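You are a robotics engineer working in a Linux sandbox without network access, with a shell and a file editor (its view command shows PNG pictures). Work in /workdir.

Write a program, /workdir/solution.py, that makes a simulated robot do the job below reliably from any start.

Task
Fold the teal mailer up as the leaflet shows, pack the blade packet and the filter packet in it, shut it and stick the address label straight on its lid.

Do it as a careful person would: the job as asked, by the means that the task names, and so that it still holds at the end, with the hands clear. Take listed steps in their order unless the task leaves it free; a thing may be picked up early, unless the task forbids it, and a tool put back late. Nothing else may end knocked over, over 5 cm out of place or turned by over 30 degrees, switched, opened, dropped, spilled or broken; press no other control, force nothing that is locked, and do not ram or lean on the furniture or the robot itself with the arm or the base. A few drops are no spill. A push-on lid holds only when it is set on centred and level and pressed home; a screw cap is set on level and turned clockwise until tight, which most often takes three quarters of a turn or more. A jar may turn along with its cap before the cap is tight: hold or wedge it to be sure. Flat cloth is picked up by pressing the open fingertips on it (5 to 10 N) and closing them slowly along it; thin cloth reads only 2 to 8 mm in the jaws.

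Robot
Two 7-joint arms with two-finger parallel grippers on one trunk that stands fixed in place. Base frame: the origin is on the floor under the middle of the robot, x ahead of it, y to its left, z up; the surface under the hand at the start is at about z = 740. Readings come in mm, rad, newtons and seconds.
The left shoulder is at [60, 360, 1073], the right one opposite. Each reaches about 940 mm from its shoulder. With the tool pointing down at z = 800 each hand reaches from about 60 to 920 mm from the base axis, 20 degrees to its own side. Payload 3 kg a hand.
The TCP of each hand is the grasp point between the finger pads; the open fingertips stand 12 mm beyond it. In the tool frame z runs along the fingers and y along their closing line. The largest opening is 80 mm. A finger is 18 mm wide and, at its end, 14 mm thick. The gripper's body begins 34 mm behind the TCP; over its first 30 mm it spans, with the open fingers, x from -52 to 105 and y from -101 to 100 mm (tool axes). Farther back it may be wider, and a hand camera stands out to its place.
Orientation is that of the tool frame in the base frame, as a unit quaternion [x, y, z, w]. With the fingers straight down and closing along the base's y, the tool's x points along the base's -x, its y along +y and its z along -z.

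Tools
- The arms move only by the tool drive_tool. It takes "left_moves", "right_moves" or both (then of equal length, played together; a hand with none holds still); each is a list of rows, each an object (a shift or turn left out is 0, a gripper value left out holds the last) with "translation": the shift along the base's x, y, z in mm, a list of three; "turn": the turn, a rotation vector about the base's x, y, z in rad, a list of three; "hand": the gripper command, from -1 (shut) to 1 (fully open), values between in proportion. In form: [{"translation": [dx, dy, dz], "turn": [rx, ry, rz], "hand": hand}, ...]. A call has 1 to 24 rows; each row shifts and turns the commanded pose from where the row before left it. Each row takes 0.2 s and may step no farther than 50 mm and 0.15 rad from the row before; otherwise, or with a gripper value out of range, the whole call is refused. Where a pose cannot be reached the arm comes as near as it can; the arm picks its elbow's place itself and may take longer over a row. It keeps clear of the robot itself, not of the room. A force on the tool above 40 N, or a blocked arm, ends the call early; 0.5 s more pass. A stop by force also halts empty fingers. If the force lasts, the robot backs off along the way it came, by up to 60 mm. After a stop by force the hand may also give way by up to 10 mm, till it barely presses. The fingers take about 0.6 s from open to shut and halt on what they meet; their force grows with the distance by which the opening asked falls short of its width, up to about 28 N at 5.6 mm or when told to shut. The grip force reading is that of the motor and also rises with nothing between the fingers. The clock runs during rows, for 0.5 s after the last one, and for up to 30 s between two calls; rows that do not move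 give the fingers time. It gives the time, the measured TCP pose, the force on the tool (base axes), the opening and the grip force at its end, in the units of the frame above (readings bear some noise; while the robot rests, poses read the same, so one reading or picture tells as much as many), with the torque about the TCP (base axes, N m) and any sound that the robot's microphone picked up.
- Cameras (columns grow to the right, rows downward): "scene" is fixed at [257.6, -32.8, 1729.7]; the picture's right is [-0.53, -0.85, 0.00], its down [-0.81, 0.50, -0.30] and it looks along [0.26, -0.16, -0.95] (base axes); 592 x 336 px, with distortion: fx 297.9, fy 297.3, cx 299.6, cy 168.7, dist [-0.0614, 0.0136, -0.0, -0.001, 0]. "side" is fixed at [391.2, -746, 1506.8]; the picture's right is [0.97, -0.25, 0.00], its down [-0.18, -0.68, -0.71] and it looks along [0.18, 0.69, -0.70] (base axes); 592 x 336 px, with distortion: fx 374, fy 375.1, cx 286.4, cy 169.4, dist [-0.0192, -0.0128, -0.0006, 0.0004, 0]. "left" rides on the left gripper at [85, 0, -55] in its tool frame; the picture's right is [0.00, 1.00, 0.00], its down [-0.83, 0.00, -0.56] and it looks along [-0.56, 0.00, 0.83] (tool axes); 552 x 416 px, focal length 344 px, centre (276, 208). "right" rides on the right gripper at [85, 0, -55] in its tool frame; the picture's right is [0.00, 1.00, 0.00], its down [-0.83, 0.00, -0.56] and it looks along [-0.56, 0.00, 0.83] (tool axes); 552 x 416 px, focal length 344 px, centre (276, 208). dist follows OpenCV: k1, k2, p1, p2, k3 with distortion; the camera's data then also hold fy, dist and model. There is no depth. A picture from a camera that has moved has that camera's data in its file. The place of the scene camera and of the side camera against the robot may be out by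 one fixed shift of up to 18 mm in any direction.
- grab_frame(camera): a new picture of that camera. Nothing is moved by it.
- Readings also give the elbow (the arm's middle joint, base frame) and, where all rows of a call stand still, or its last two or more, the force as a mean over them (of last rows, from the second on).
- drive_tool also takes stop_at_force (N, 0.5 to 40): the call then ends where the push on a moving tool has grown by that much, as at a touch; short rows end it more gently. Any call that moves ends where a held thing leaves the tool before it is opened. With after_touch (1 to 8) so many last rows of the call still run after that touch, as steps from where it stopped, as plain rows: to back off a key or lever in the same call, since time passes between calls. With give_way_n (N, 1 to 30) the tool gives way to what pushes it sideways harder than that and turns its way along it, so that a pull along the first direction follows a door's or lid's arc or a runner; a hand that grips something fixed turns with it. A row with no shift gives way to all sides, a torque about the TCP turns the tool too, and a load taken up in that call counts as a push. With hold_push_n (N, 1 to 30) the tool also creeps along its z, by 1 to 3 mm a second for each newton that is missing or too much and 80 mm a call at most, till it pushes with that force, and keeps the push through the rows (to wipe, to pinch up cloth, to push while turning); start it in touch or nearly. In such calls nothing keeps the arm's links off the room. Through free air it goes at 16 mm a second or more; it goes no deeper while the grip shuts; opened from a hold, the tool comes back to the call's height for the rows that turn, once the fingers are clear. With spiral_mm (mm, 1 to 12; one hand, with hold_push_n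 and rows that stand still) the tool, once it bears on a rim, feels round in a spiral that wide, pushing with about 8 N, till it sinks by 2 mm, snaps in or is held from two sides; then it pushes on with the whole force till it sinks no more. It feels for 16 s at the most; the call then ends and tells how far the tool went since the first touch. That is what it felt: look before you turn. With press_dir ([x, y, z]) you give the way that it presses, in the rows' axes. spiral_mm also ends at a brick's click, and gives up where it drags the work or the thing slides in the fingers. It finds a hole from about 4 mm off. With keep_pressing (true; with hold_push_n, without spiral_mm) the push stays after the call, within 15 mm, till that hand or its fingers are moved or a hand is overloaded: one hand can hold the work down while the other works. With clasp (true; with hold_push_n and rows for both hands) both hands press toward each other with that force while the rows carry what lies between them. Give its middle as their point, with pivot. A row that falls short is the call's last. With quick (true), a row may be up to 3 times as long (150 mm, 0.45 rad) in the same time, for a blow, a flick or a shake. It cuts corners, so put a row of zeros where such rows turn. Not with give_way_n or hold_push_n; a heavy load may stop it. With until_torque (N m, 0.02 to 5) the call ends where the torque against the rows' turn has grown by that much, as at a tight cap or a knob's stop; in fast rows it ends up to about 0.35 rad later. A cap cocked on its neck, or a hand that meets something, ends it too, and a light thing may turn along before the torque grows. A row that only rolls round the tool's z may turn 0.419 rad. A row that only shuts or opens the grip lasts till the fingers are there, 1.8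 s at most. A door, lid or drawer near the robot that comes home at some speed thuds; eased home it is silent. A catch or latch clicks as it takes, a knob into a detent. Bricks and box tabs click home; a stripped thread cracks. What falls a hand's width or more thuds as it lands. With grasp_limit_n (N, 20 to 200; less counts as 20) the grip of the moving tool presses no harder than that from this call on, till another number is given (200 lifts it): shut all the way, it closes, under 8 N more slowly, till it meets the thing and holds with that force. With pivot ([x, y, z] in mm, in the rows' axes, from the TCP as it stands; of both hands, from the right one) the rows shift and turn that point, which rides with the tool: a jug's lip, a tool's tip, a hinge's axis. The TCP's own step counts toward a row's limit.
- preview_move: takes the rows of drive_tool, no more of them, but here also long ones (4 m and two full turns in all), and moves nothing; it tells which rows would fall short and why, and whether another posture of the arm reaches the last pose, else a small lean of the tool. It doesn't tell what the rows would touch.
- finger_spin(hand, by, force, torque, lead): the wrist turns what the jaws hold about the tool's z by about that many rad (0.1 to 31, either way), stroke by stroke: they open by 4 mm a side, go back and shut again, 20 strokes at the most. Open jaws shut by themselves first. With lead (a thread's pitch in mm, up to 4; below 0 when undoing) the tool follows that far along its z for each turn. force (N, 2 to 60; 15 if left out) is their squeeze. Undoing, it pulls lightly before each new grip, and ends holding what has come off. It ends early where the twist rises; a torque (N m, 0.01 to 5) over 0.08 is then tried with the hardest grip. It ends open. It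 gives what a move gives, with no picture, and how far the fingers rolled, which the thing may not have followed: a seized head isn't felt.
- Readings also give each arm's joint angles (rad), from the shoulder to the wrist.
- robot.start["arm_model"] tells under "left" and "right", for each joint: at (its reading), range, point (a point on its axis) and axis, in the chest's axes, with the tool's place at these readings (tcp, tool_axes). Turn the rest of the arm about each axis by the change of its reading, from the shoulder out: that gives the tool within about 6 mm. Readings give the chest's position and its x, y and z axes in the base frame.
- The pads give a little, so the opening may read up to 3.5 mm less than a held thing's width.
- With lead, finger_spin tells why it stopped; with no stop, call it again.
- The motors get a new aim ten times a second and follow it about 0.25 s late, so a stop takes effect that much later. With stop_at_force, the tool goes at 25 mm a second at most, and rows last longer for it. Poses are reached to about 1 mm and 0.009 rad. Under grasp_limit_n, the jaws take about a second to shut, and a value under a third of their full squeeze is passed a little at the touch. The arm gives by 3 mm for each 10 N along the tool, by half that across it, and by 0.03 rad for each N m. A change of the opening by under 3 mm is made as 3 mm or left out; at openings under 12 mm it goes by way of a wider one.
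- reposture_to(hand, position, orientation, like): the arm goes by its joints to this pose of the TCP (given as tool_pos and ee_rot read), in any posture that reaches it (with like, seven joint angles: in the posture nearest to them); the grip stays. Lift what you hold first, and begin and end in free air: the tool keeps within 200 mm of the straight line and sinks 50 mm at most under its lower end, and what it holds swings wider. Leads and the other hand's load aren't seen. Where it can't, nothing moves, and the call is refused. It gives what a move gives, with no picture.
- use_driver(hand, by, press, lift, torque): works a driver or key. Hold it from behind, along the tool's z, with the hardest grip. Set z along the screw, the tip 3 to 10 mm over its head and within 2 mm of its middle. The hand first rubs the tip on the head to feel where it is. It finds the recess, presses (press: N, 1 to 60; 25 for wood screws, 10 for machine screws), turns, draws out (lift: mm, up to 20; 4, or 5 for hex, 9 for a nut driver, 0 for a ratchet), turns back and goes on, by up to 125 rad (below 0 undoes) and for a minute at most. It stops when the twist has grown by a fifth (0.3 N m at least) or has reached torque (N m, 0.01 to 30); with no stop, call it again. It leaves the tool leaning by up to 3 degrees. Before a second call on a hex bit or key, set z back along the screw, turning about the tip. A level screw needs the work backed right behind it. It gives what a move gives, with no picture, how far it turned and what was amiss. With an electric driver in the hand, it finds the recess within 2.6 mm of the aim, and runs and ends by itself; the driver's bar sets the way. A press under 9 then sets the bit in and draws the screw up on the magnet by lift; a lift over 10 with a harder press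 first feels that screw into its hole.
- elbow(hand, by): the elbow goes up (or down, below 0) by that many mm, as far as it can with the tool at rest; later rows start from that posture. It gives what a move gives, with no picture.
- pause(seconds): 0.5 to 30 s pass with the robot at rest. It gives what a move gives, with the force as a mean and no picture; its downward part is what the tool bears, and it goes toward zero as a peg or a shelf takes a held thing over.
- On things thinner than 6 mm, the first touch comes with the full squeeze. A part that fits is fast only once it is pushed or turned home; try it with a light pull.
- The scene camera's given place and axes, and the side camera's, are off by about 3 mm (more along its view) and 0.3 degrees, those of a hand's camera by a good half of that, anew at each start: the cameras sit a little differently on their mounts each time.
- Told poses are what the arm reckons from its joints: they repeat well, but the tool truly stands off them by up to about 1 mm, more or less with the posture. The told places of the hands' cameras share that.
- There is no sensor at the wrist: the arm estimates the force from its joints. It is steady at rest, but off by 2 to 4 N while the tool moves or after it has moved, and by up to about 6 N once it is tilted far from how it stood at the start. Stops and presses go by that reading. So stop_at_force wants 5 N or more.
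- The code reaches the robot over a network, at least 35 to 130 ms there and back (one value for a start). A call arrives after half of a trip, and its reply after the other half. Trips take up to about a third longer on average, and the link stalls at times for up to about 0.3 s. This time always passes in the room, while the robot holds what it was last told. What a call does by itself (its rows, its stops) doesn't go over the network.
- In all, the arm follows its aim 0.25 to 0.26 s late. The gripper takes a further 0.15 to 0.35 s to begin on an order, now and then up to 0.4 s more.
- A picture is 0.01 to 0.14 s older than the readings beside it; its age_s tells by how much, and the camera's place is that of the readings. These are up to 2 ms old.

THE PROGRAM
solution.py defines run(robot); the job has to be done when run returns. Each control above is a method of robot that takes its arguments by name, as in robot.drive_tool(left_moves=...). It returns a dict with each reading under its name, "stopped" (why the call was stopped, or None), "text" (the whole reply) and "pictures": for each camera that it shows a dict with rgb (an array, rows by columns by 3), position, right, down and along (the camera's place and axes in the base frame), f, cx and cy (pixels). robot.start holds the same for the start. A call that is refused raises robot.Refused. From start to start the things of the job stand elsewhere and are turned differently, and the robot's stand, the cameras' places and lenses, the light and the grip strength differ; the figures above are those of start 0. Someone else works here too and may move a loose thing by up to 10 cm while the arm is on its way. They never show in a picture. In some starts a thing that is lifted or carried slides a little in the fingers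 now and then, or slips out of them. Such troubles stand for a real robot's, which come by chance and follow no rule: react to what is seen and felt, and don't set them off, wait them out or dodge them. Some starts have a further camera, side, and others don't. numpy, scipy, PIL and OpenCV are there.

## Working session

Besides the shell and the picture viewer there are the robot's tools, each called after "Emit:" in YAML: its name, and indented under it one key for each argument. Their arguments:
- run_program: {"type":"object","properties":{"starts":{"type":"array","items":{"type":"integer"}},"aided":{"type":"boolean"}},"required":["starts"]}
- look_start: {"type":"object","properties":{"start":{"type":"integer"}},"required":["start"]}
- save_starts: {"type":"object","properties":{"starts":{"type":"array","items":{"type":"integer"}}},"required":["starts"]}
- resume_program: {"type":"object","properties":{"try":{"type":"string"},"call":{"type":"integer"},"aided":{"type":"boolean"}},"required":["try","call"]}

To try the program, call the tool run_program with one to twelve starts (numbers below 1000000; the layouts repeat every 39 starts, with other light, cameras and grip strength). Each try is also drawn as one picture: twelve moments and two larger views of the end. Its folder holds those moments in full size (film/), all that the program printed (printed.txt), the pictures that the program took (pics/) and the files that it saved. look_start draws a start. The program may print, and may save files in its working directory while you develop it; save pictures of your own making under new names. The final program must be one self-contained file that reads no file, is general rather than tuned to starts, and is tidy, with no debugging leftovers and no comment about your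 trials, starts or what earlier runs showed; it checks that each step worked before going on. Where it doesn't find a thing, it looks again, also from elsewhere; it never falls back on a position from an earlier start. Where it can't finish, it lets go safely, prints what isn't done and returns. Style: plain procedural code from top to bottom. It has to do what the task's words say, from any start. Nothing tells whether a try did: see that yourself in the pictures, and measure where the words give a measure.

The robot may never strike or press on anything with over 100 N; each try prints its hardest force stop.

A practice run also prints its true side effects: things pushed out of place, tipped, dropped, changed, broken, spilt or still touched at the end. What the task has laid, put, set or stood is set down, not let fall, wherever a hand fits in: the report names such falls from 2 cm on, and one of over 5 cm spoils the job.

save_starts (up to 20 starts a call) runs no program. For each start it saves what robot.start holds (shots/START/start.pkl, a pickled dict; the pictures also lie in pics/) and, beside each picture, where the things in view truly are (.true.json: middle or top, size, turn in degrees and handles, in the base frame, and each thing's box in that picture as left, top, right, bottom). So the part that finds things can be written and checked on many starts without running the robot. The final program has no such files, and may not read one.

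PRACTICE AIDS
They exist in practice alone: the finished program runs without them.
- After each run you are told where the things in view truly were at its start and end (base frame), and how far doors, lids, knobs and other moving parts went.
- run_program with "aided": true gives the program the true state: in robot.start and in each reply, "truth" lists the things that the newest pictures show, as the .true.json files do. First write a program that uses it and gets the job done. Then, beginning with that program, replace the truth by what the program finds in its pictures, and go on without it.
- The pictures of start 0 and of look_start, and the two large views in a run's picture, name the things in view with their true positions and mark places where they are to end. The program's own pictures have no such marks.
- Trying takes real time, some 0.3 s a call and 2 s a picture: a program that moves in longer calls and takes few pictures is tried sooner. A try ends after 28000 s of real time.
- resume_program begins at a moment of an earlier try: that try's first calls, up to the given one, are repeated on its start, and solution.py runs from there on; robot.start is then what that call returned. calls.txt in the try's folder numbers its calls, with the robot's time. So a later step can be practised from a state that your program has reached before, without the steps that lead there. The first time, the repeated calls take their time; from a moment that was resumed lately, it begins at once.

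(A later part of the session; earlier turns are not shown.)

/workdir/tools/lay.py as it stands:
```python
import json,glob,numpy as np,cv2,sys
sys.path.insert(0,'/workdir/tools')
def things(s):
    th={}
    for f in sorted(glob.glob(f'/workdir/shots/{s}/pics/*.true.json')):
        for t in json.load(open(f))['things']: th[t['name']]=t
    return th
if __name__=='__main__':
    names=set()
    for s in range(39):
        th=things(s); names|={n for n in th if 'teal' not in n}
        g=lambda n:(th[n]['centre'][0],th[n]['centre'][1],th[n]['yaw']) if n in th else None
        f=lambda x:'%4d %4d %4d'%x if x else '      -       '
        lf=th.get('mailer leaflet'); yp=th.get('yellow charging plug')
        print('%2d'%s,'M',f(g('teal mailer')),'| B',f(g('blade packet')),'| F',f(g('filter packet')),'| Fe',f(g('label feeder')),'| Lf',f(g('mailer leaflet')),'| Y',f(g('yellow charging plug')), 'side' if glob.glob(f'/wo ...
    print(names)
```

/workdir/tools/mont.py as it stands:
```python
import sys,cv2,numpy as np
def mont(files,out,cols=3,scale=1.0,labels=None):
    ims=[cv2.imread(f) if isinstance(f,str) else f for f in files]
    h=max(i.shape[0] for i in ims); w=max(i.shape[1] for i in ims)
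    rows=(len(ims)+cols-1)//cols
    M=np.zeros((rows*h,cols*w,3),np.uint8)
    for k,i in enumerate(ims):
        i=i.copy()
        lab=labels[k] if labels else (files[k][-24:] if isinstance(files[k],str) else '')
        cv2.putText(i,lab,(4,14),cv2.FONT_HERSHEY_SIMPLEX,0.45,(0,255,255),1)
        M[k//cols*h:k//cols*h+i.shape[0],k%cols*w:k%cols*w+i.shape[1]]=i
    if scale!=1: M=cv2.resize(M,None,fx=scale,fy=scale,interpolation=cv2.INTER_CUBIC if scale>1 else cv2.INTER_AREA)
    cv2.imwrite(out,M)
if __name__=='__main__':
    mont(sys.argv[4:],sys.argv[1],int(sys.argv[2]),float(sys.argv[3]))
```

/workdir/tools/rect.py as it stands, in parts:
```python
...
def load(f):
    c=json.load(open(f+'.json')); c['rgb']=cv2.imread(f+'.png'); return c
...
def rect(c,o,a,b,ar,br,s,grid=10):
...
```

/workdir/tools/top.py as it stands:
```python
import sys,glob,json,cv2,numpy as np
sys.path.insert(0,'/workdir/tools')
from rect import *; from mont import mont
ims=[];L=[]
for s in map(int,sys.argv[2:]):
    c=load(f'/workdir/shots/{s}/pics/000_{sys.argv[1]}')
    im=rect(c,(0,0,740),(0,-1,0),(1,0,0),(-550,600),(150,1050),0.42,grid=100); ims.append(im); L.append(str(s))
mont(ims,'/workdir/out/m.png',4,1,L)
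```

View /workdir/out/m.png

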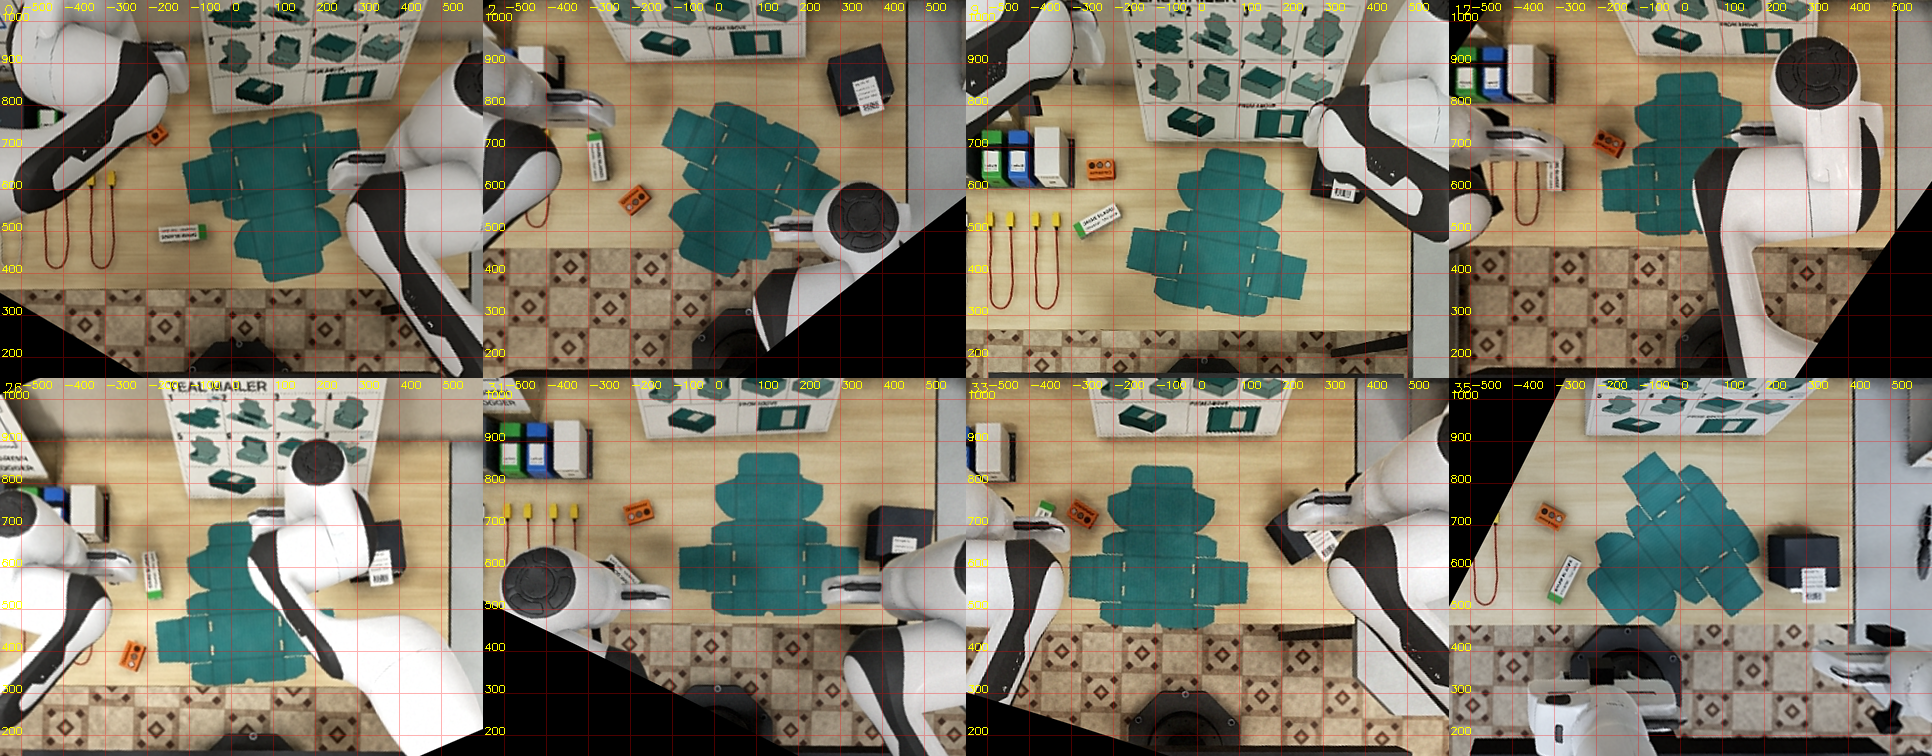

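```bash
cd /workdir; ls runs | tail -8; cat > /tmp/o.py <<'E'
import pickle,sys,glob,numpy as np,cv2
sys.path.insert(0,'/workdir/tools')
from rect import *
ims=[]
for f in sorted(glob.glob('runs/047_start*/views.pkl')):
    D=pickle.load(open(f,'rb'))
    for d in D:
        if d['tag']!='blank': continue
        th={t['name']:t for t in d['truth']}
        if 'teal mailer' not in th: continue
        m=th['teal mailer']; a,b=th.get('teal mailer right inner wall'),th.get('teal mailer left inner wall')
        y=np.radians(m['yaw'])
        if a and b: v=np.array(a['pivot'])-b['pivot']; y=np.arctan2(v[1],v[0])
        c=dict(d['pic']); print(f,d['h'],np.round(c['position']),np.round(c['along'],2),m['centre'],round(np.degrees(y),2),c['rgb'].shape,[k for k in c if k!='rgb'])
        im=rect(c,(*m['centre'][:2],743),(np.cos(y),np.sin(y),0),(-np.sin(y),np.cos(y),0),(-230,230),(-130,290),3,grid=0)
        ims.append(im)
pickle.dump(ims,open('/tmp/rect.pkl','wb'))
E
python3 /tmp/o.py
```

```text
045_start31
046_start31
047_start0
047_start15
047_start23
047_start29
047_start33
047_start9
runs/047_start9/views.pkl left [ 483.  -60. 1140.] [ 0.  0. -1.] [422.0, -48.0, 741.0] -100.0 (416, 552, 3) ['position', 'right', 'down', 'along', 'f', 'cx', 'cy', 'age_s']
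runs/047_start9/views.pkl left [ 483.  -59. 1140.] [-0.  0. -1.] [422.0, -48.0, 741.0] -100.0 (416, 552, 3) ['position', 'right', 'down', 'along', 'f', 'cx', 'cy', 'age_s']
runs/047_start9/views.pkl left [ 433.   19. 1139.] [ 0.   -0.33 -0.95] [422.0, -48.0, 741.0] -100.0 (416, 552, 3) ['position', 'right', 'down', 'along', 'f', 'cx', 'cy', 'age_s']
runs/047_start9/views.pkl right [ 482.  -56. 1140.] [-0. -0. -1.] [422.0, -48.0, 741.0] -100.0 (416, 552, 3) ['position', 'right', 'down', 'along', 'f', 'cx', 'cy', 'age_s']
runs/047_start9/views.pkl right [ 482.  -57. 1141.] [-0.01  0.   -1.  ] [422.0, -48.0, 741.0] -100.0 (416, 552, 3) ['position', 'right', 'down', 'along', 'f', 'cx', 'cy', 'age_s']
runs/047_start9/views.pkl right [ 432. -135. 1141.] [ 0.    0.32 -0.95] [422.0, -48.0, 741.0] -100.0 (416, 552, 3) ['position', 'right', 'down', 'along', 'f', 'cx', 'cy', 'age_s']
```

```bash
cd /workdir; cat > /tmp/o2.py <<'E'
import pickle,numpy as np,cv2
ims=pickle.load(open('/tmp/rect.pkl','rb'))
def teal(im):
    f=im.astype(np.float32); return np.clip(((f[...,1]+f[...,2])/2-f[...,0])/(f.sum(-1)/3+10),-.3,.8)
T=[teal(i) for i in ims]
# align by ECC euclid + symmetric
ref=T[0]; out=[]
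for t,im in zip(T,ims):
    w=np.eye(2,3,dtype=np.float32)
    cc,w=cv2.findTransformECC(cv2.GaussianBlur(ref,(0,0),2),cv2.GaussianBlur(t,(0,0),2),w,cv2.MOTION_AFFINE)
    print(cc.__round__(3),w.round(3).tolist())
    out.append(cv2.warpAffine(im,w,im.shape[1::-1],flags=cv2.INTER_CUBIC|cv2.WARP_INVERSE_MAP))
med=np.median(out,0).astype(np.uint8)
pickle.dump(med,open('/tmp/med.pkl','wb'))
im=np.clip(med[...,::-1].astype(float)*1.3,0,255).astype(np.uint8).copy()
cv2.imwrite('out/m.png',im)
E
python3 /tmp/o2.py
```

```text
1.0 [[1.0, -0.0, 0.0], [0.0, 1.0, -0.0]]
0.825 [[0.9980000257492065, 0.0020000000949949026, 1.2050000429153442], [-0.0, 1.003000020980835, -12.88700008392334]]
0.854 [[0.9850000143051147, 0.003000000026077032, -4.495999813079834], [0.0010000000474974513, 0.9980000257492065, -0.5090000033378601]]
0.994 [[1.003000020980835, -0.007000000216066837, -7.886000156402588], [0.004000000189989805, 1.0049999952316284, -4.941999912261963]]
0.875 [[0.9990000128746033, -0.0010000000474974513, -14.10200023651123], [0.004999999888241291, 1.00600004196167, -4.74399995803833]]
0.855 [[0.9860000014305115, -0.003000000026077032, 7.138000011444092], [0.007000000216066837, 1.003999948501587, -8.77299976348877]]
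```

View /workdir/out/m.png

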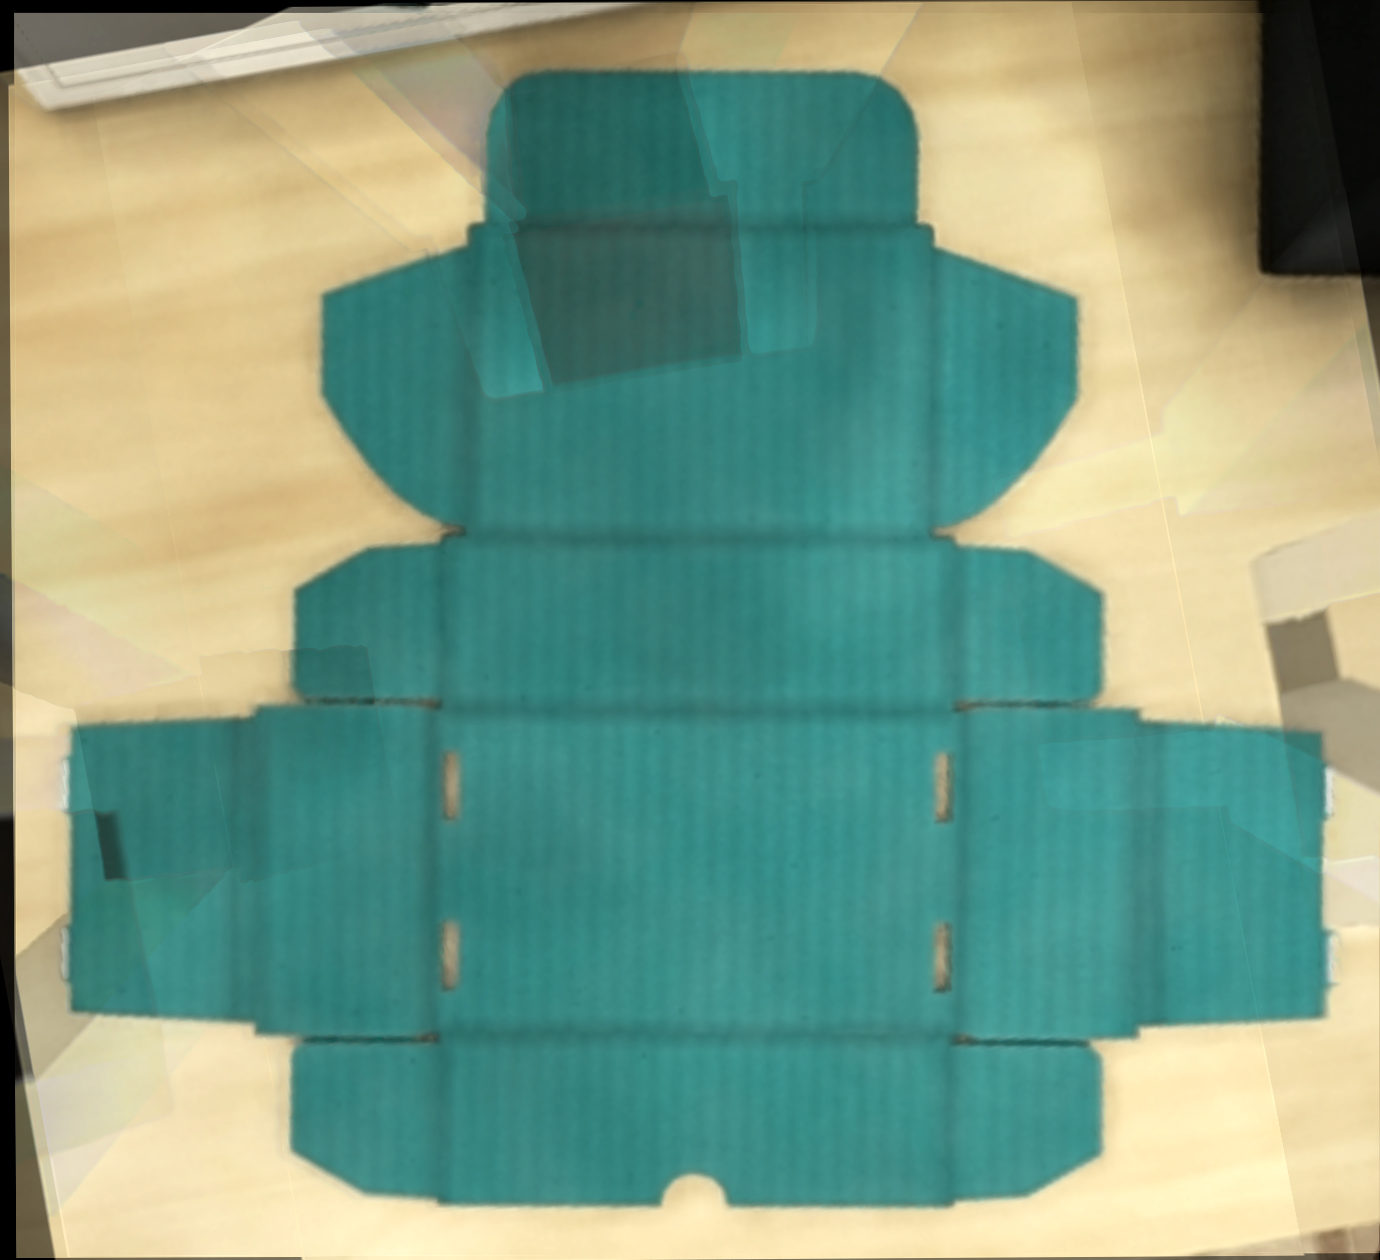

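```bash
cd /workdir; cat > /tmp/room.py <<'E'
import sys,numpy as np,cv2,glob
sys.path.insert(0,'/workdir/tools')
from lay import things
from rect import *
from mont import mont
ims=[];L=[]
for s in range(39):
    th=things(s); l=th.get('address label'); f=th.get('label feeder'); 
    if l:
        y=np.radians(l['yaw']); u=np.array([np.cos(y),np.sin(y)]); v=np.array([-u[1],u[0]]); c=np.array(l['centre'][:2])+45*v
    elif f:
        y=np.radians(f['yaw']); u=np.array([np.cos(y),np.sin(y)]); v=np.array([-u[1],u[0]]); c=np.array(f['centre'][:2])
    else: c=None
    if c is not None:
        P=np.array([c+a*60*u+b*59*v for a in(-1,1) for b in(-1,1)]); i=P[:,1].argmax()
        t='feeder %4d %4d yaw %4d inner %4d at x %4d  near x %4d'%(*c,np.degrees(y),P[i,1],P[i,0],P[:,0].min())
    else: t='-'*56
    yp=th.get('yellow charging plug'); r=th.get('red charging lead')
    print('%2d'%s,t,yp and yp['centre'],r and (r['centre'],r['size']))
E
python3 /tmp/room.py; python3 tools/top.py side 13 28 32 22 30 29 15 23
```

```text
Traceback (most recent call last):
  File "/tmp/room.py", line 19, in <module>
    print('%2d'%s,t,yp and yp['centre'],r and (r['centre'],r['size']))
                                                           ~^^^^^^^^
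KeyError: 'size'
```

View /workdir/out/m.png

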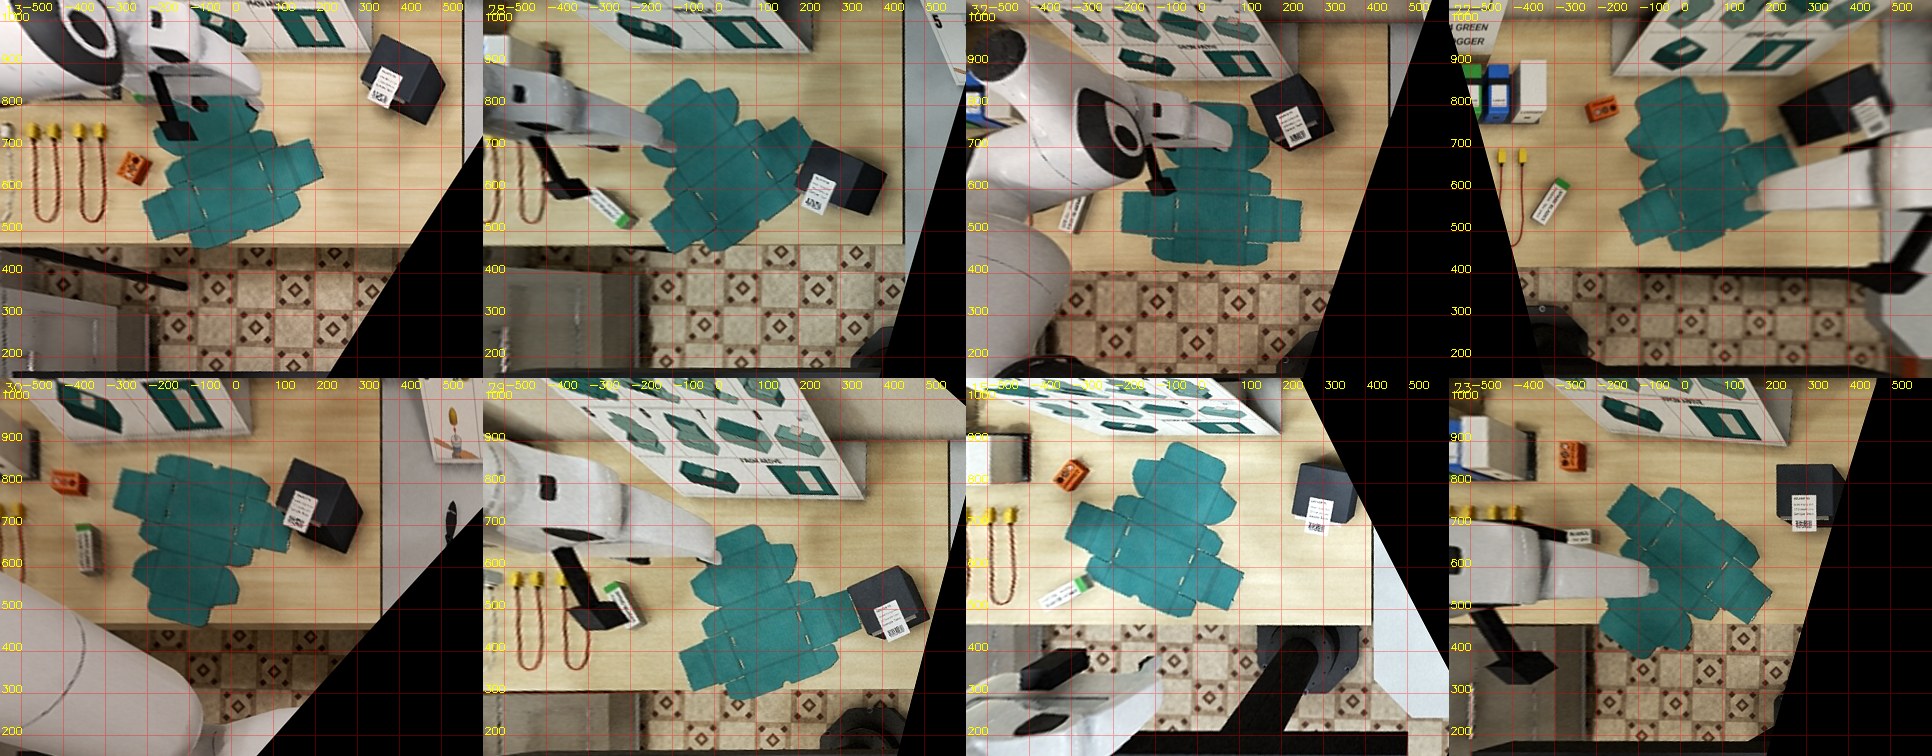

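```bash
cd /workdir; cat > /tmp/room.py <<'E'
import sys,numpy as np,cv2,glob
sys.path.insert(0,'/workdir/tools')
from lay import things
from rect import *
for s in range(39):
    th=things(s); l=th.get('address label'); f=th.get('label feeder'); 
    o=l or f; c=None
    if o:
        y=np.radians(o['yaw']); u=np.array([np.cos(y),np.sin(y)]); v=np.array([-u[1],u[0]]); c=np.array(o['centre'][:2])+(45*v if l else 0)
        P=np.array([c+a*60*u+b*59*v for a in(-1,1) for b in(-1,1)]); i=P[:,1].argmax()
        t='feeder %4d %4d yaw %4d inner %4d at x %4d  near x %4d'%(*c,np.degrees(y),P[i,1],P[i,0],P[:,0].min())
    else: t='-'*56
    pl=[]
    for cam in('scene','side'):
        cc=load(f'/workdir/shots/{s}/pics/000_{cam}'); im=rect(cc,(0,0,748),(0,1,0),(1,0,0),(200,650),(450,800),0.5,grid=0).astype(float)
        b,g,r=im[...,0],im[...,1],im[...,2]; m=((b<0.3*g)&(g>0.72*r)&(g>90)).astype(np.uint8); n,lab,st,ce=cv2.connectedComponentsWithStats(m)
        k=[(200+2*ce[i][0],800-2*ce[i][1]) for i in range(1,n) if st[i][4]>25]
        if k: pl.append(min(k))
    yp=th.get('yellow charging plug'); p=yp['centre'][1::-1] if yp else min(pl) if pl else None
    print('%2d'%s,t,'plug y,x',p and np.round(p), 'gap',p and c is not None and round(p[0]-15-P[i,1]))
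E
python3 /tmp/room.py
```

```text
 0 feeder  688 -461 yaw  -93 inner -398 at x  633  near x  626 plug y,x [329. 624.] gap 712
 1 feeder  718 -302 yaw  -92 inner -240 at x  662  near x  657 plug y,x [331. 674.] gap 557
 2 feeder  837 -345 yaw  -73 inner -271 at x  875  near x  763 plug y,x [381. 724.] gap 637
 3 feeder  662 -387 yaw  -62 inner -307 at x  686  near x  582 plug y,x [379. 674.] gap 671
 4 feeder  645 -443 yaw  -69 inner -366 at x  678  near x  568 plug y,x [271. 631.] gap 623
 5 feeder  683 -365 yaw  -85 inner -300 at x  737  near x  619 plug y,x [381. 674.] gap 666
 6 feeder  654 -362 yaw  -86 inner -298 at x  709  near x  591 plug y,x [382. 681.] gap 666
 7 feeder  629 -429 yaw  -64 inner -349 at x  656  near x  550 plug y,x [329. 624.] gap 663
 8 feeder  590 -450 yaw  -92 inner -388 at x  534  near x  529 plug y,x [294. 631.] gap 667
 9 feeder  624 -334 yaw -100 inner -265 at x  576  near x  555 plug y,x [331. 524.] gap 581
10 feeder  686 -349 yaw  -69 inner -272 at x  719  near x  609 plug y,x None gap None
11 feeder  722 -332 yaw -114 inner -253 at x  692  near x  643 plug y,x [400. 727.] gap 638
12 feeder  764 -347 yaw  -81 inner -279 at x  813  near x  696 plug y,x [379. 724.] gap 643
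13 feeder  812 -443 yaw -116 inner -363 at x  785  near x  733 plug y,x [281. 724.] gap 630
14 feeder  600 -405 yaw  -95 inner -341 at x  547  near x  536 plug y,x [379. 624.] gap 705
15 feeder  780 -319 yaw -100 inner -250 at x  732  near x  711 plug y,x [479. 724.] gap 714
16 feeder  653 -406 yaw  -80 inner -336 at x  701  near x  584 plug y,x [452. 627.] gap 774
17 feeder  714 -308 yaw  -61 inner -227 at x  736  near x  633 plug y,x [431. 724.] gap 643
18 feeder  737 -327 yaw  -94 inner -263 at x  683  near x  674 plug y,x [437. 725.] gap 685
19 feeder  744 -358 yaw  -98 inner -290 at x  694  near x  677 plug y,x [439. 724.] gap 715
20 feeder  727 -413 yaw -108 inner -338 at x  690  near x  653 plug y,x [379. 624.] gap 703
21 feeder  644 -380 yaw  -93 inner -317 at x  589  near x  582 plug y,x [331. 674.] gap 633
22 feeder  764 -294 yaw  -62 inner -214 at x  788  near x  684 plug y,x [381. 677.] gap 580
23 feeder  741 -330 yaw  -90 inner -270 at x  682  near x  682 plug y,x [489. 724.] gap 744
24 feeder  684 -354 yaw -117 inner -274 at x  658  near x  604 plug y,x [371. 678.] gap 630
25 feeder  796 -412 yaw  -58 inner -330 at x  814  near x  714 plug y,x [283. 719.] gap 598
26 feeder  614 -329 yaw  -83 inner -262 at x  665  near x  548 plug y,x [331. 574.] gap 579
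27 feeder  718 -358 yaw -109 inner -282 at x  682  near x  643 plug y,x [379. 674.] gap 647
28 feeder  599 -348 yaw -114 inner -269 at x  569  near x  520 plug y,x None gap None
29 feeder  499 -443 yaw  -66 inner -364 at x  528  near x  420 plug y,x [408. 569.] gap 758
30 feeder  692 -244 yaw -112 inner -167 at x  660  near x  615 plug y,x [542. 726.] gap 695
31 feeder  658 -407 yaw  -94 inner -343 at x  604  near x  595 plug y,x [331. 732.] gap 659
32 feeder  762 -259 yaw  -65 inner -180 at x  790  near x  683 plug y,x None gap None
33 feeder  676 -229 yaw  -54 inner -146 at x  688  near x  593 plug y,x [476. 731.] gap 608
34 feeder  697 -375 yaw -112 inner -298 at x  665  near x  620 plug y,x [331. 674.] gap 614
35 feeder  618 -267 yaw  -89 inner -206 at x  676  near x  558 plug y,x [423. 733.] gap 614
36 feeder  593 -400 yaw -101 inner -330 at x  546  near x  523 plug y,x [379. 574.] gap 694
37 feeder  805 -467 yaw  -78 inner -396 at x  850  near x  734 plug y,x [389. 724.] gap 771
38 feeder  699 -328 yaw  -88 inner -266 at x  756  near x  638 plug y,x [379. 624.] gap 630
```

```bash
cd /workdir; python3 - <<'E'
import json,numpy as np
for r in('036_start31','037_start31','038_start31'):
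  for l in open(f'runs/{r}/log.jsonl'):
    d=json.loads(l)
    if d['tag'] in('.down','pushed','held','over','pinched','turned','down','156','.pinched','.ear0','ear','tilt','raised','.gripped','in','behind','bent','upright','tf 176'): print('%-9s'%d['tag'],np.round(d['left_joint angles'],1).tolist(),np.round(d['right_joint angles'],1).tolist())
E
grep -rhi "reach\|short\|refus" runs/0[34]*/printed.txt | cut -c1-330 | sort | uniq | head -12; grep -h "heard" runs/03*/printed.txt | sort | uniq -c
```

```text
.down     [0.7, 0.9, -0.2, 1.6, 0.3, 0.7, 1.9] [0.1, 0.7, 0.0, 1.9, -0.0, 0.5, 1.7]
pushed    [0.7, 0.8, -0.2, 1.9, 0.3, 0.5, 1.8] [0.3, 0.7, 0.0, 2.1, -0.0, 0.4, 1.8]
held      [1.2, 0.3, -0.2, 2.4, -1.6, 0.5, -0.7] [0.2, 1.1, 0.4, 1.2, -0.0, 1.5, 0.5]
over      [1.0, 0.7, -0.3, 2.0, -1.8, 0.4, -0.6] [0.2, 1.1, 0.4, 1.2, -0.0, 1.5, 0.5]
pinched   [-0.9, -0.3, 1.0, 2.4, 0.3, 0.9, -0.1] [1.2, 0.6, -0.4, 2.1, 0.5, 0.5, 1.9]
turned    [-0.9, -0.3, 1.0, 2.4, 0.3, 0.9, -0.1] [0.6, 0.8, -0.4, 1.3, 0.3, 1.2, -1.4]
held      [-1.0, -0.9, 2.0, 2.5, -0.5, -0.1, -1.4] [0.7, 1.1, -0.5, 1.3, 0.6, 1.6, 0.1]
tf 176    [-1.4, -1.1, 2.2, 2.2, -0.6, -0.2, -1.3] [0.7, 1.1, -0.5, 1.3, 0.6, 1.6, 0.1]
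.pinched  [-1.7, -0.7, 1.9, 2.2, 1.4, 1.1, 0.9] [-0.4, 0.8, 0.8, 2.2, -0.3, 0.5, -1.0]
down      [-1.9, -0.9, 2.3, 2.2, 1.9, 1.2, 0.6] [-0.4, 0.8, 0.8, 2.1, -0.2, 0.7, -1.0]
156       [-1.9, -0.9, 2.3, 2.0, 1.9, 1.1, 0.8] [-0.4, 0.8, 0.8, 2.1, -0.2, 0.7, -1.0]
.pinched  [-0.1, 0.9, 0.8, 2.0, -0.3, 0.5, -0.8] [-0.4, 0.3, 0.5, 2.3, 0.7, 0.6, 1.1]
down      [-0.1, 0.9, 0.8, 1.9, -0.2, 0.7, -0.9] [-0.5, 0.7, 0.7, 2.3, 1.1, 0.4, 0.6]
156       [-0.1, 0.9, 0.8, 1.9, -0.2, 0.7, -0.9] [-0.4, 0.8, 0.7, 2.2, 1.1, 0.4, 0.7]
.pinched  [-0.3, 1.1, 0.9, 2.0, -0.9, 0.5, -0.4] [-0.9, -0.3, 1.0, 2.4, 0.3, 0.9, -0.1]
held      [-0.3, 0.9, 0.9, 2.3, -1.1, 0.3, -0.1] [-0.4, 1.1, 0.8, 1.8, -0.8, 0.6, -2.3]
over      [-0.2, 0.7, 0.8, 2.2, -1.1, 0.2, -0.2] [-0.4, 1.1, 0.8, 1.8, -0.8, 0.6, -2.4]
.pinched  [-0.9, -0.3, 1.0, 2.4, 0.3, 0.9, -0.1] [-0.4, 1.0, 0.8, 1.8, -0.3, 0.5, -1.2]
held      [-0.9, -0.3, 1.0, 2.4, 0.3, 0.9, -0.1] [-0.5, 0.9, 0.8, 2.0, -0.3, 0.5, -1.2]
.ear0     [0.0, 0.6, 0.5, 2.2, -0.6, 0.3, -0.5] [-0.5, 0.9, 0.8, 2.0, -0.3, 0.5, -1.2]
ear       [-0.1, 1.0, 0.9, 1.8, -1.0, 1.0, -2.7] [-0.5, 0.9, 0.8, 2.0, -0.3, 0.5, -1.2]
.ear0     [-0.2, 1.1, 0.8, 1.6, -0.8, 0.8, -2.3] [-0.5, 0.9, 0.8, 2.0, -0.3, 0.5, -1.2]
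ear       [-0.2, 1.0, 0.8, 1.8, -0.8, 0.7, -2.1] [-0.5, 0.9, 0.8, 2.0, -0.3, 0.5, -1.2]
.pinched  [-0.4, 0.8, 1.0, 1.9, -0.8, 0.7, -2.2] [-0.6, 0.7, 0.5, 2.4, -1.4, -0.2, -0.4]
held      [-0.4, 0.8, 1.0, 1.9, -0.8, 0.7, -2.2] [-1.0, 1.1, 1.0, 2.4, -1.0, 0.3, -0.8]
tilt      [-0.8, 1.2, 1.0, 2.2, -0.7, 0.3, -2.6] [-1.3, 1.3, 1.1, 2.4, -0.9, 0.4, -1.1]
.down     [-0.8, 1.2, 1.0, 2.2, -0.7, 0.3, -2.6] [-1.0, 1.0, 1.0, 2.4, -1.0, 0.3, -0.8]
raised    [-0.2, 0.8, 0.9, 1.9, -0.7, 0.9, -2.1] [-1.0, 1.0, 1.0, 2.4, -1.0, 0.3, -0.8]
over      [-0.1, 0.8, 0.8, 1.8, -0.8, 0.8, -2.0] [-1.0, 1.0, 1.0, 2.4, -1.0, 0.3, -0.8]
down      [-0.1, 0.9, 0.7, 1.8, -0.8, 0.8, -2.0] [-1.0, 1.0, 1.0, 2.4, -1.0, 0.3, -0.8]
.pinched  [-0.1, 1.0, 0.7, 1.8, -0.3, 0.4, -1.0] [-0.9, -0.3, 1.0, 2.4, 0.3, 0.9, -0.1]
.ear0     [-0.3, 0.9, 0.8, 1.9, -0.3, 0.4, -1.1] [-0.1, 0.5, 0.4, 2.4, -0.4, 0.2, -0.8]
ear       [-0.3, 0.9, 0.8, 1.9, -0.3, 0.4, -1.1] [-0.2, 0.8, 0.8, 2.0, -0.9, 0.8, -2.8]
.ear0     [-0.3, 0.9, 0.8, 1.9, -0.3, 0.4, -1.1] [-0.3, 0.9, 0.7, 1.8, -0.7, 0.7, -2.4]
ear       [-0.3, 0.9, 0.8, 1.9, -0.3, 0.4, -1.1] [-0.3, 0.8, 0.7, 2.0, -0.7, 0.6, -2.2]
tilt      [-0.6, 1.2, 1.0, 2.0, -0.2, 0.4, -1.4] [-1.0, 1.1, 1.1, 2.3, -0.5, 0.4, -2.9]
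.down     [-0.3, 0.9, 0.8, 1.9, -0.3, 0.4, -1.1] [-1.0, 1.1, 1.1, 2.3, -0.5, 0.4, -2.9]
raised    [-0.3, 0.9, 0.8, 1.9, -0.3, 0.4, -1.1] [-0.3, 0.6, 0.8, 2.1, -0.6, 0.7, -2.2]
over      [-0.3, 0.9, 0.8, 1.9, -0.3, 0.4, -1.1] [-0.2, 0.7, 0.7, 2.0, -0.7, 0.7, -2.2]
down      [-0.3, 0.9, 0.8, 1.9, -0.3, 0.4, -1.1] [-0.2, 0.8, 0.7, 2.0, -0.8, 0.6, -2.1]
.pinched  [-0.3, 0.9, 0.7, 1.9, -0.3, 0.4, -1.1] [-0.9, -0.3, 1.0, 2.4, 0.3, 0.9, -0.1]
.gripped  [-0.5, 0.8, 0.7, 2.1, -1.0, 0.6, -1.7] [-0.9, -0.3, 1.0, 2.4, 0.3, 0.9, -0.1]
in        [0.1, 0.8, 0.6, 1.9, -0.8, 0.7, -0.4] [-0.9, -0.3, 1.0, 2.4, 0.3, 0.9, -0.1]
pushed    [0.3, 0.8, 0.4, 1.9, -0.5, 0.6, 1.0] [-0.9, -0.3, 1.0, 2.4, 0.3, 0.9, -0.1]
.gripped  [-0.0, 0.9, 0.3, 1.6, -0.4, 0.7, 0.7] [-0.9, -0.3, 1.0, 2.4, 0.3, 0.9, -0.1]
in        [0.3, 0.8, 0.4, 1.8, -0.5, 0.6, 1.0] [-0.9, -0.3, 1.0, 2.4, 0.3, 0.9, -0.1]
held      [-0.9, -0.3, 1.0, 2.4, 0.3, 0.9, -0.1] [0.2, 1.0, 0.4, 1.3, -0.0, 1.4, -2.6]
upright   [0.6, 0.2, 0.2, 2.3, -1.6, 0.5, -0.9] [0.2, 1.0, 0.4, 1.3, -0.0, 1.4, -2.6]
bent      [0.6, 0.4, 0.1, 2.1, -1.7, 0.5, -1.0] [0.2, 0.9, 0.4, 1.4, -0.0, 1.4, -2.6]
.pinched  [-0.3, 0.9, 0.7, 1.9, -0.3, 0.4, -1.1] [-0.9, -0.3, 1.0, 2.4, 0.3, 0.9, -0.1]
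held      [-0.7, 1.2, 1.0, 2.2, -0.5, 0.2, -1.2] [-0.9, -0.3, 1.0, 2.4, 0.3, 0.9, -0.1]
pinched   [-0.7, 1.2, 1.0, 2.2, -0.5, 0.2, -1.2] [0.2, 0.2, 0.5, 2.6, 0.5, 0.4, -1.3]
upright   [-0.7, 1.2, 1.0, 2.2, -0.5, 0.2, -1.2] [0.1, 0.6, 0.3, 1.6, 0.3, 1.4, -1.2]
behind    [0.4, 0.5, 0.3, 2.2, -2.2, 0.6, 1.1] [0.1, 0.7, 0.3, 1.5, 0.2, 1.4, -1.2]
bent      [0.4, 0.5, 0.3, 2.2, -2.2, 0.6, 1.1] [0.0, 0.9, 0.6, 1.4, -0.2, 1.4, -2.6]
  REACH ['left hand out of reach, approached as far as the arm can: row 14 (row 14: the arm would meet the other arm; short by 2.0 mm and 0.105 rad)']
  REACH ['left hand out of reach, approached as far as the arm can: row 5 (row 5: the arm is stretched; short by 17.0 mm and 0.052 rad)']
  REACH ['left hand out of reach, approached as far as the arm can: row 6 (row 6: the arm is stretched; short by 39.0 mm and 0.0 rad)']
  REACH ['right hand out of reach, approached as far as the arm can: row 8 (row 8: joint 5 at its end (1 is at the shoulder); short by 11.0 mm and 0.0 rad)']
  REACH ['right hand out of reach, approached as far as the arm can: row 8 (row 8: the arm is stretched; short by 4.0 mm and 0.0 rad)']
  REACH ['right hand out of reach, approached as far as the arm can: row 9 (row 9: the arm is stretched; short by 39.0 mm and 0.052 rad)']
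  SHORT left [ 0.   4.6 -0.8] 0.019 []
  SHORT left [ 0.   4.8 -1.1] 0.022 []
  SHORT left [ 0.2 -5.8 -0.7] 0.013 []
  SHORT left [ 0.7 -4.8 -1. ] 0.015 []
  SHORT left [ 0.7 -5.7 -0.8] 0.013 []
  SHORT left [ 0.8 -4.2 -1.6] 0.015 []
      4   press None ['heard: click, click']
```

```bash
cd /workdir; cut -c1-175 <(tools/pr 036) | awk 'NR%1==0' | grep -v "^ *SHORT" | sed 's/| l\[[^|]*| r\[[^|]*|//; s/| [lr]\[[^|]*|//' | head -80
```

```text
6.4 .down  box[0 0 1] y-90.0 t0 | 
7.4 .in  box[0 0 1] y-90.0 t0 | 
11.4 pushed  box[0 -1 1] y-90.0 t0 | 
30.8 held  box[0 0 1] y-90.0 t0 | 
36.8 fw 60  box[0 2 7] y-90.0 t6 | bw=6 fw=41
40.0 fw 137  box[-1 3 1] y-90.0 t0 | fw=133
42.9 over  box[-1 3 1] y-90.0 t0 | fw=148 lfe=-31 rfe=-31
59.5 dwelt  box[-1 3 1] y-90.0 t0 | fw=153 lfe=-53 rfe=-53
62.6 fw 79  box[-1 3 1] y-90.0 t0 | fw=92 lfe=-29 rfe=-29
64.0 up  box[-1 3 2] y-90.0 t0 | fw=92 lfe=-29 rfe=-29
76.8 pinched  box[0 -6 2] y-90.0 t0 | fw=90 lfe=-29 rfe=-29
79.2 lifted  box[0 -14 154] y-90.0 t31 | fw=60 lfe=-29 rfe=-29
88.4 turned  box[0 -16 152] y90.0 t33 | fw=57 lfe=-29 rfe=-29
91.8 set  box[0 -7 2] y90.0 t0 | fw=90 lfe=-29 rfe=-29 row=6 rwt=3
95.0 free  box[-1 -7 3] y90.0 t0 | fw=90 lfe=-29 rfe=-29 row=4 rwt=3
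110.6 held  box[0 0 2] y90.0 t0 | fw=90 row=6
116.5 tf 60  box[0 -1 2] y90.0 t0 | fw=90 row=5 tf=56
120.8 tf 176  box[0 -1 2] y90.0 t0 | fw=90 row=5 tf=172
137.4 dwelt  box[0 -1 2] y90.0 t0 | fw=90 row=5 tf=172
140.9 tf 93  box[0 -1 2] y90.0 t0 | fw=90 row=5 tf=104
142.4 up  box[0 -1 2] y90.0 t0 | fw=90 row=4 tf=104
164.1 .pinched  box[0 1 2] y90.0 t0 | row=4 rwt=3 tf=104
166.1 lift  box[1 4 11] y90.0 t10 | tf=94
172.5 down  box[1 0 6] y90.0 t1 | rlw=34 row=4 tf=114
174.8 100  box[0 -1 2] y90.0 t0 | rlw=100 tf=113
177.1 156  box[0 -1 2] y90.0 t0 | rlw=158 tf=113
193.6 up  box[0 -1 2] y90.0 t0 | rlw=95 tf=113
212.3 .pinched  box[0 0 2] y90.0 t0 | rlw=95 tf=104
214.3 lift  box[0 3 11] y90.0 t10 | rlw=95 tf=95
220.8 down  box[-1 -1 2] y90.0 t0 | llw=33 rlw=95 tf=113
223.1 100  box[3 -2 2] y91.0 t0 | llw=99 rlw=95 tf=113
225.3 156  box[3 -2 2] y91.0 t0 | llw=158 rlw=95 tf=113
241.8 up  box[2 -2 2] y91.0 t0 | llw=94 rlw=95 tf=113
259.0 .pinched  box[0 0 2] y90.0 t0 | fw=90 llw=94 rlw=95 tf=96
262.4 carried  box[0 0 2] y90.0 t0 | fw=90 llw=94 rlw=95 tf=96
272.2 held  box[0 0 1] y90.0 t0 | fw=90 lfe=-29 llw=94 rfe=-29 rlw=95 tf=95
276.4 seesaw  box[0 -2 5] y90.0 t3 | bw=3 fw=90 lfe=-29 llw=94 lid=-26 rfe=-29 rlw=95 tf=100
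279.4 tent  box[0 -5 6] y90.0 t5 | bw=46 fw=90 lfe=-29 llw=94 lid=-82 rfe=-29 rlw=95 tf=104
282.6 over  box[0 -4 1] y90.0 t0 | bw=135 fw=90 lfe=-29 llw=94 lid=-132 rfe=-29 rlw=95 tf=80
300.4 back  box[0 -4 1] y90.0 t0 | bw=82 fw=90 lfe=-29 llw=94 lid=-80 rfe=-29 rlw=95 tf=94
305.0 free  box[0 -3 1] y90.0 t0 | bw=73 fw=90 lfe=-29 llw=94 lid=-80 rfe=-29 rlw=95 tf=94
313.1 bw  box[0 0 1] y90.0 t0 | lfe=-29 llw=94 lid=-80 tf=94
320.5 .pinched  box[0 0 2] y90.0 t0 | bw=73 fw=87 lfe=-29 llw=94 lid=-80 rfe=-29
323.3 carried  box[-1 1 2] y90.0 t0 | bw=72 fw=87 lfe=-29 llw=94 lid=-80 rfe=-29
324.7 held  box[-1 0 2] y90.0 t0 | bw=72 fw=86 lfe=-29 llw=94 lid=-80 rfe=-29
331.0 .ear0  box[0 0 2] y90.0 t0 | bw=86 fw=87 lfe=-29 rlw=95
338.0 ear  box[1 0 1] y90.0 t0 | bw=85 fw=86 lfe=-29 lid=-78 rbe=135 rfe=-29 rlw=95
348.9 .ear up  box[0 0 2] y90.0 t0 | bw=74 fw=86 lfe=-29 rbe=78 rfe=-29 rlw=95
351.7 .ear0  box[0 0 2] y90.0 t0 | bw=73 fw=86 lfe=-29 rbe=78 rfe=-28
355.7 ear  box[0 0 2] y90.0 t0 | bw=73 fw=87 lfe=-29 rbe=78 rfe=149
362.0 .ear up  box[0 0 2] y90.0 t0 | bw=73 fw=87 lfe=-29 rbe=78 rfe=85
365.3 ears  box[0 0 1] y90.0 t0 | fw=87 lfe=-29 rbe=78 rfe=85
374.2 .pinched  box[0 0 1] y90.0 t0 | bw=76 llw=94 lid=-78 rbe=78 rfe=85
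375.7 .upright  box[0 0 2] y90.0 t0 | bw=89 llw=94 lid=-78 rbe=78 rfe=85
377.1 held  box[0 0 2] y90.0 t0 | bw=89 llw=94 lid=-78 rbe=78 rfe=85
383.3 tilt  box[-9 -1 53] y89.0 t17 | bw=84 lfe=-28 liw=3 llw=94 low=3 lwt=4 lid=-78
386.7 .down  box[0 -2 2] y90.0 t1 | bw=88 llw=94 lid=-78 rbe=79 rfe=85 riw=9 row=28 rwt=10
389.9 raised  box[-1 -2 2] y90.0 t0 | bw=88 llw=94 lid=-78 rbe=89 rfe=89 riw=5 row=84 rwt=6
392.3 over  box[-1 -2 2] y90.0 t0 | bw=88 llw=94 lid=-78 rbe=90 rfe=90 riw=12 row=90 rwt=69
394.7 down  box[0 -1 1] y90.0 t0 | bw=88 fw=87 llw=94 rbe=90 rfe=90 riw=60 row=90 rwt=99
396.3 .a  box[0 -1 1] y90.0 t0 | bw=88 fw=87 llw=94 rbe=90 rfe=90 riw=60 row=90 rwt=99
397.7 .b  box[0 -1 1] y90.0 t0 | bw=88 fw=87 llw=94 rbe=89 rfe=89 riw=76 row=89 rwt=88
399.6 .c  box[0 -1 1] y90.0 t0 | bw=88 fw=87 llw=94 rbe=90 rfe=90 riw=109 row=90 rwt=71
403.5 .d  box[0 0 1] y90.0 t0 | bw=89 fw=86 llw=94 rbe=90 rfe=90 riw=108 row=90 rwt=70
  press None ['heard: click click']
406.5 .e  box[0 -1 1] y90.0 t0 | bw=88 fw=88 llw=94 rbe=90 rfe=90 riw=99 row=90 rwt=81
410.1 shut  box[0 -1 1] y90.0 t0 | bw=89 fw=88 llw=94 rbe=90 rfe=90 riw=91 row=90 rwt=89
412.7 off  box[0 0 2] y90.0 t0 | bw=89 llw=94 lid=-78 rbe=90 rfe=89 riw=90 row=90 rwt=89
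424.7 first  box[0 0 1] y90.0 t0 | bw=89 lfe=-28 llw=94 lid=-78 tf=94
432.0 .pinched  box[0 0 2] y90.0 t1 | bw=89 fw=88 lfe=-28 lid=-78 rbe=90 rfe=89 riw=90 rlw=95 row=90 rwt=89
436.7 carried  box[-1 1 3] y90.0 t1 | bw=89 fw=88 lfe=-28 lid=-78 rbe=90 rfe=89 riw=90 rlw=95 row=90 rwt=89
444.9 .ear0  box[-1 1 2] y90.0 t0 | fw=87 llw=94 rbe=89 rfe=89 riw=91 row=90 rwt=89
451.9 ear  box[-1 1 2] y90.0 t0 | bw=86 fw=87 lbe=135 llw=94 lid=-84 rbe=89 rfe=89 riw=91 row=90 rwt=89
462.2 .ear up  box[-1 0 2] y90.0 t0 | bw=87 fw=87 lbe=78 lfe=-28 llw=94 rbe=89 rfe=89 riw=91 row=90 rwt=89
465.0 .ear0  box[-1 0 2] y90.0 t0 | bw=87 fw=87 lbe=78 lfe=-28 rbe=89 rfe=89 riw=91 row=90 rwt=89
469.0 ear  box[-1 0 2] y90.0 t0 | bw=87 fw=87 lbe=78 lfe=150 rbe=89 rfe=89 riw=91 row=90 rwt=89
475.2 .ear up  box[-1 0 2] y90.0 t0 | bw=87 fw=87 lbe=78 lfe=86 rbe=89 rfe=89 riw=91 row=90 rwt=89
479.8 tilt  box[6 0 32] y90.0 t20 | bw=88 fw=87 lfe=86 rbe=89 rfe=89 riw=91 row=90 rwt=89
482.8 .down  box[0 0 2] y90.0 t1 | fw=88 lbe=78 lfe=86 liw=8 low=30 lwt=9 rbe=89 rfe=89 riw=91 row=90 rwt=89
485.8 raised  box[0 0 3] y90.0 t1 | fw=88 lbe=89 lfe=89 liw=6 low=85 lwt=6 rbe=89 rfe=89 riw=91 row=90 rwt=89
```

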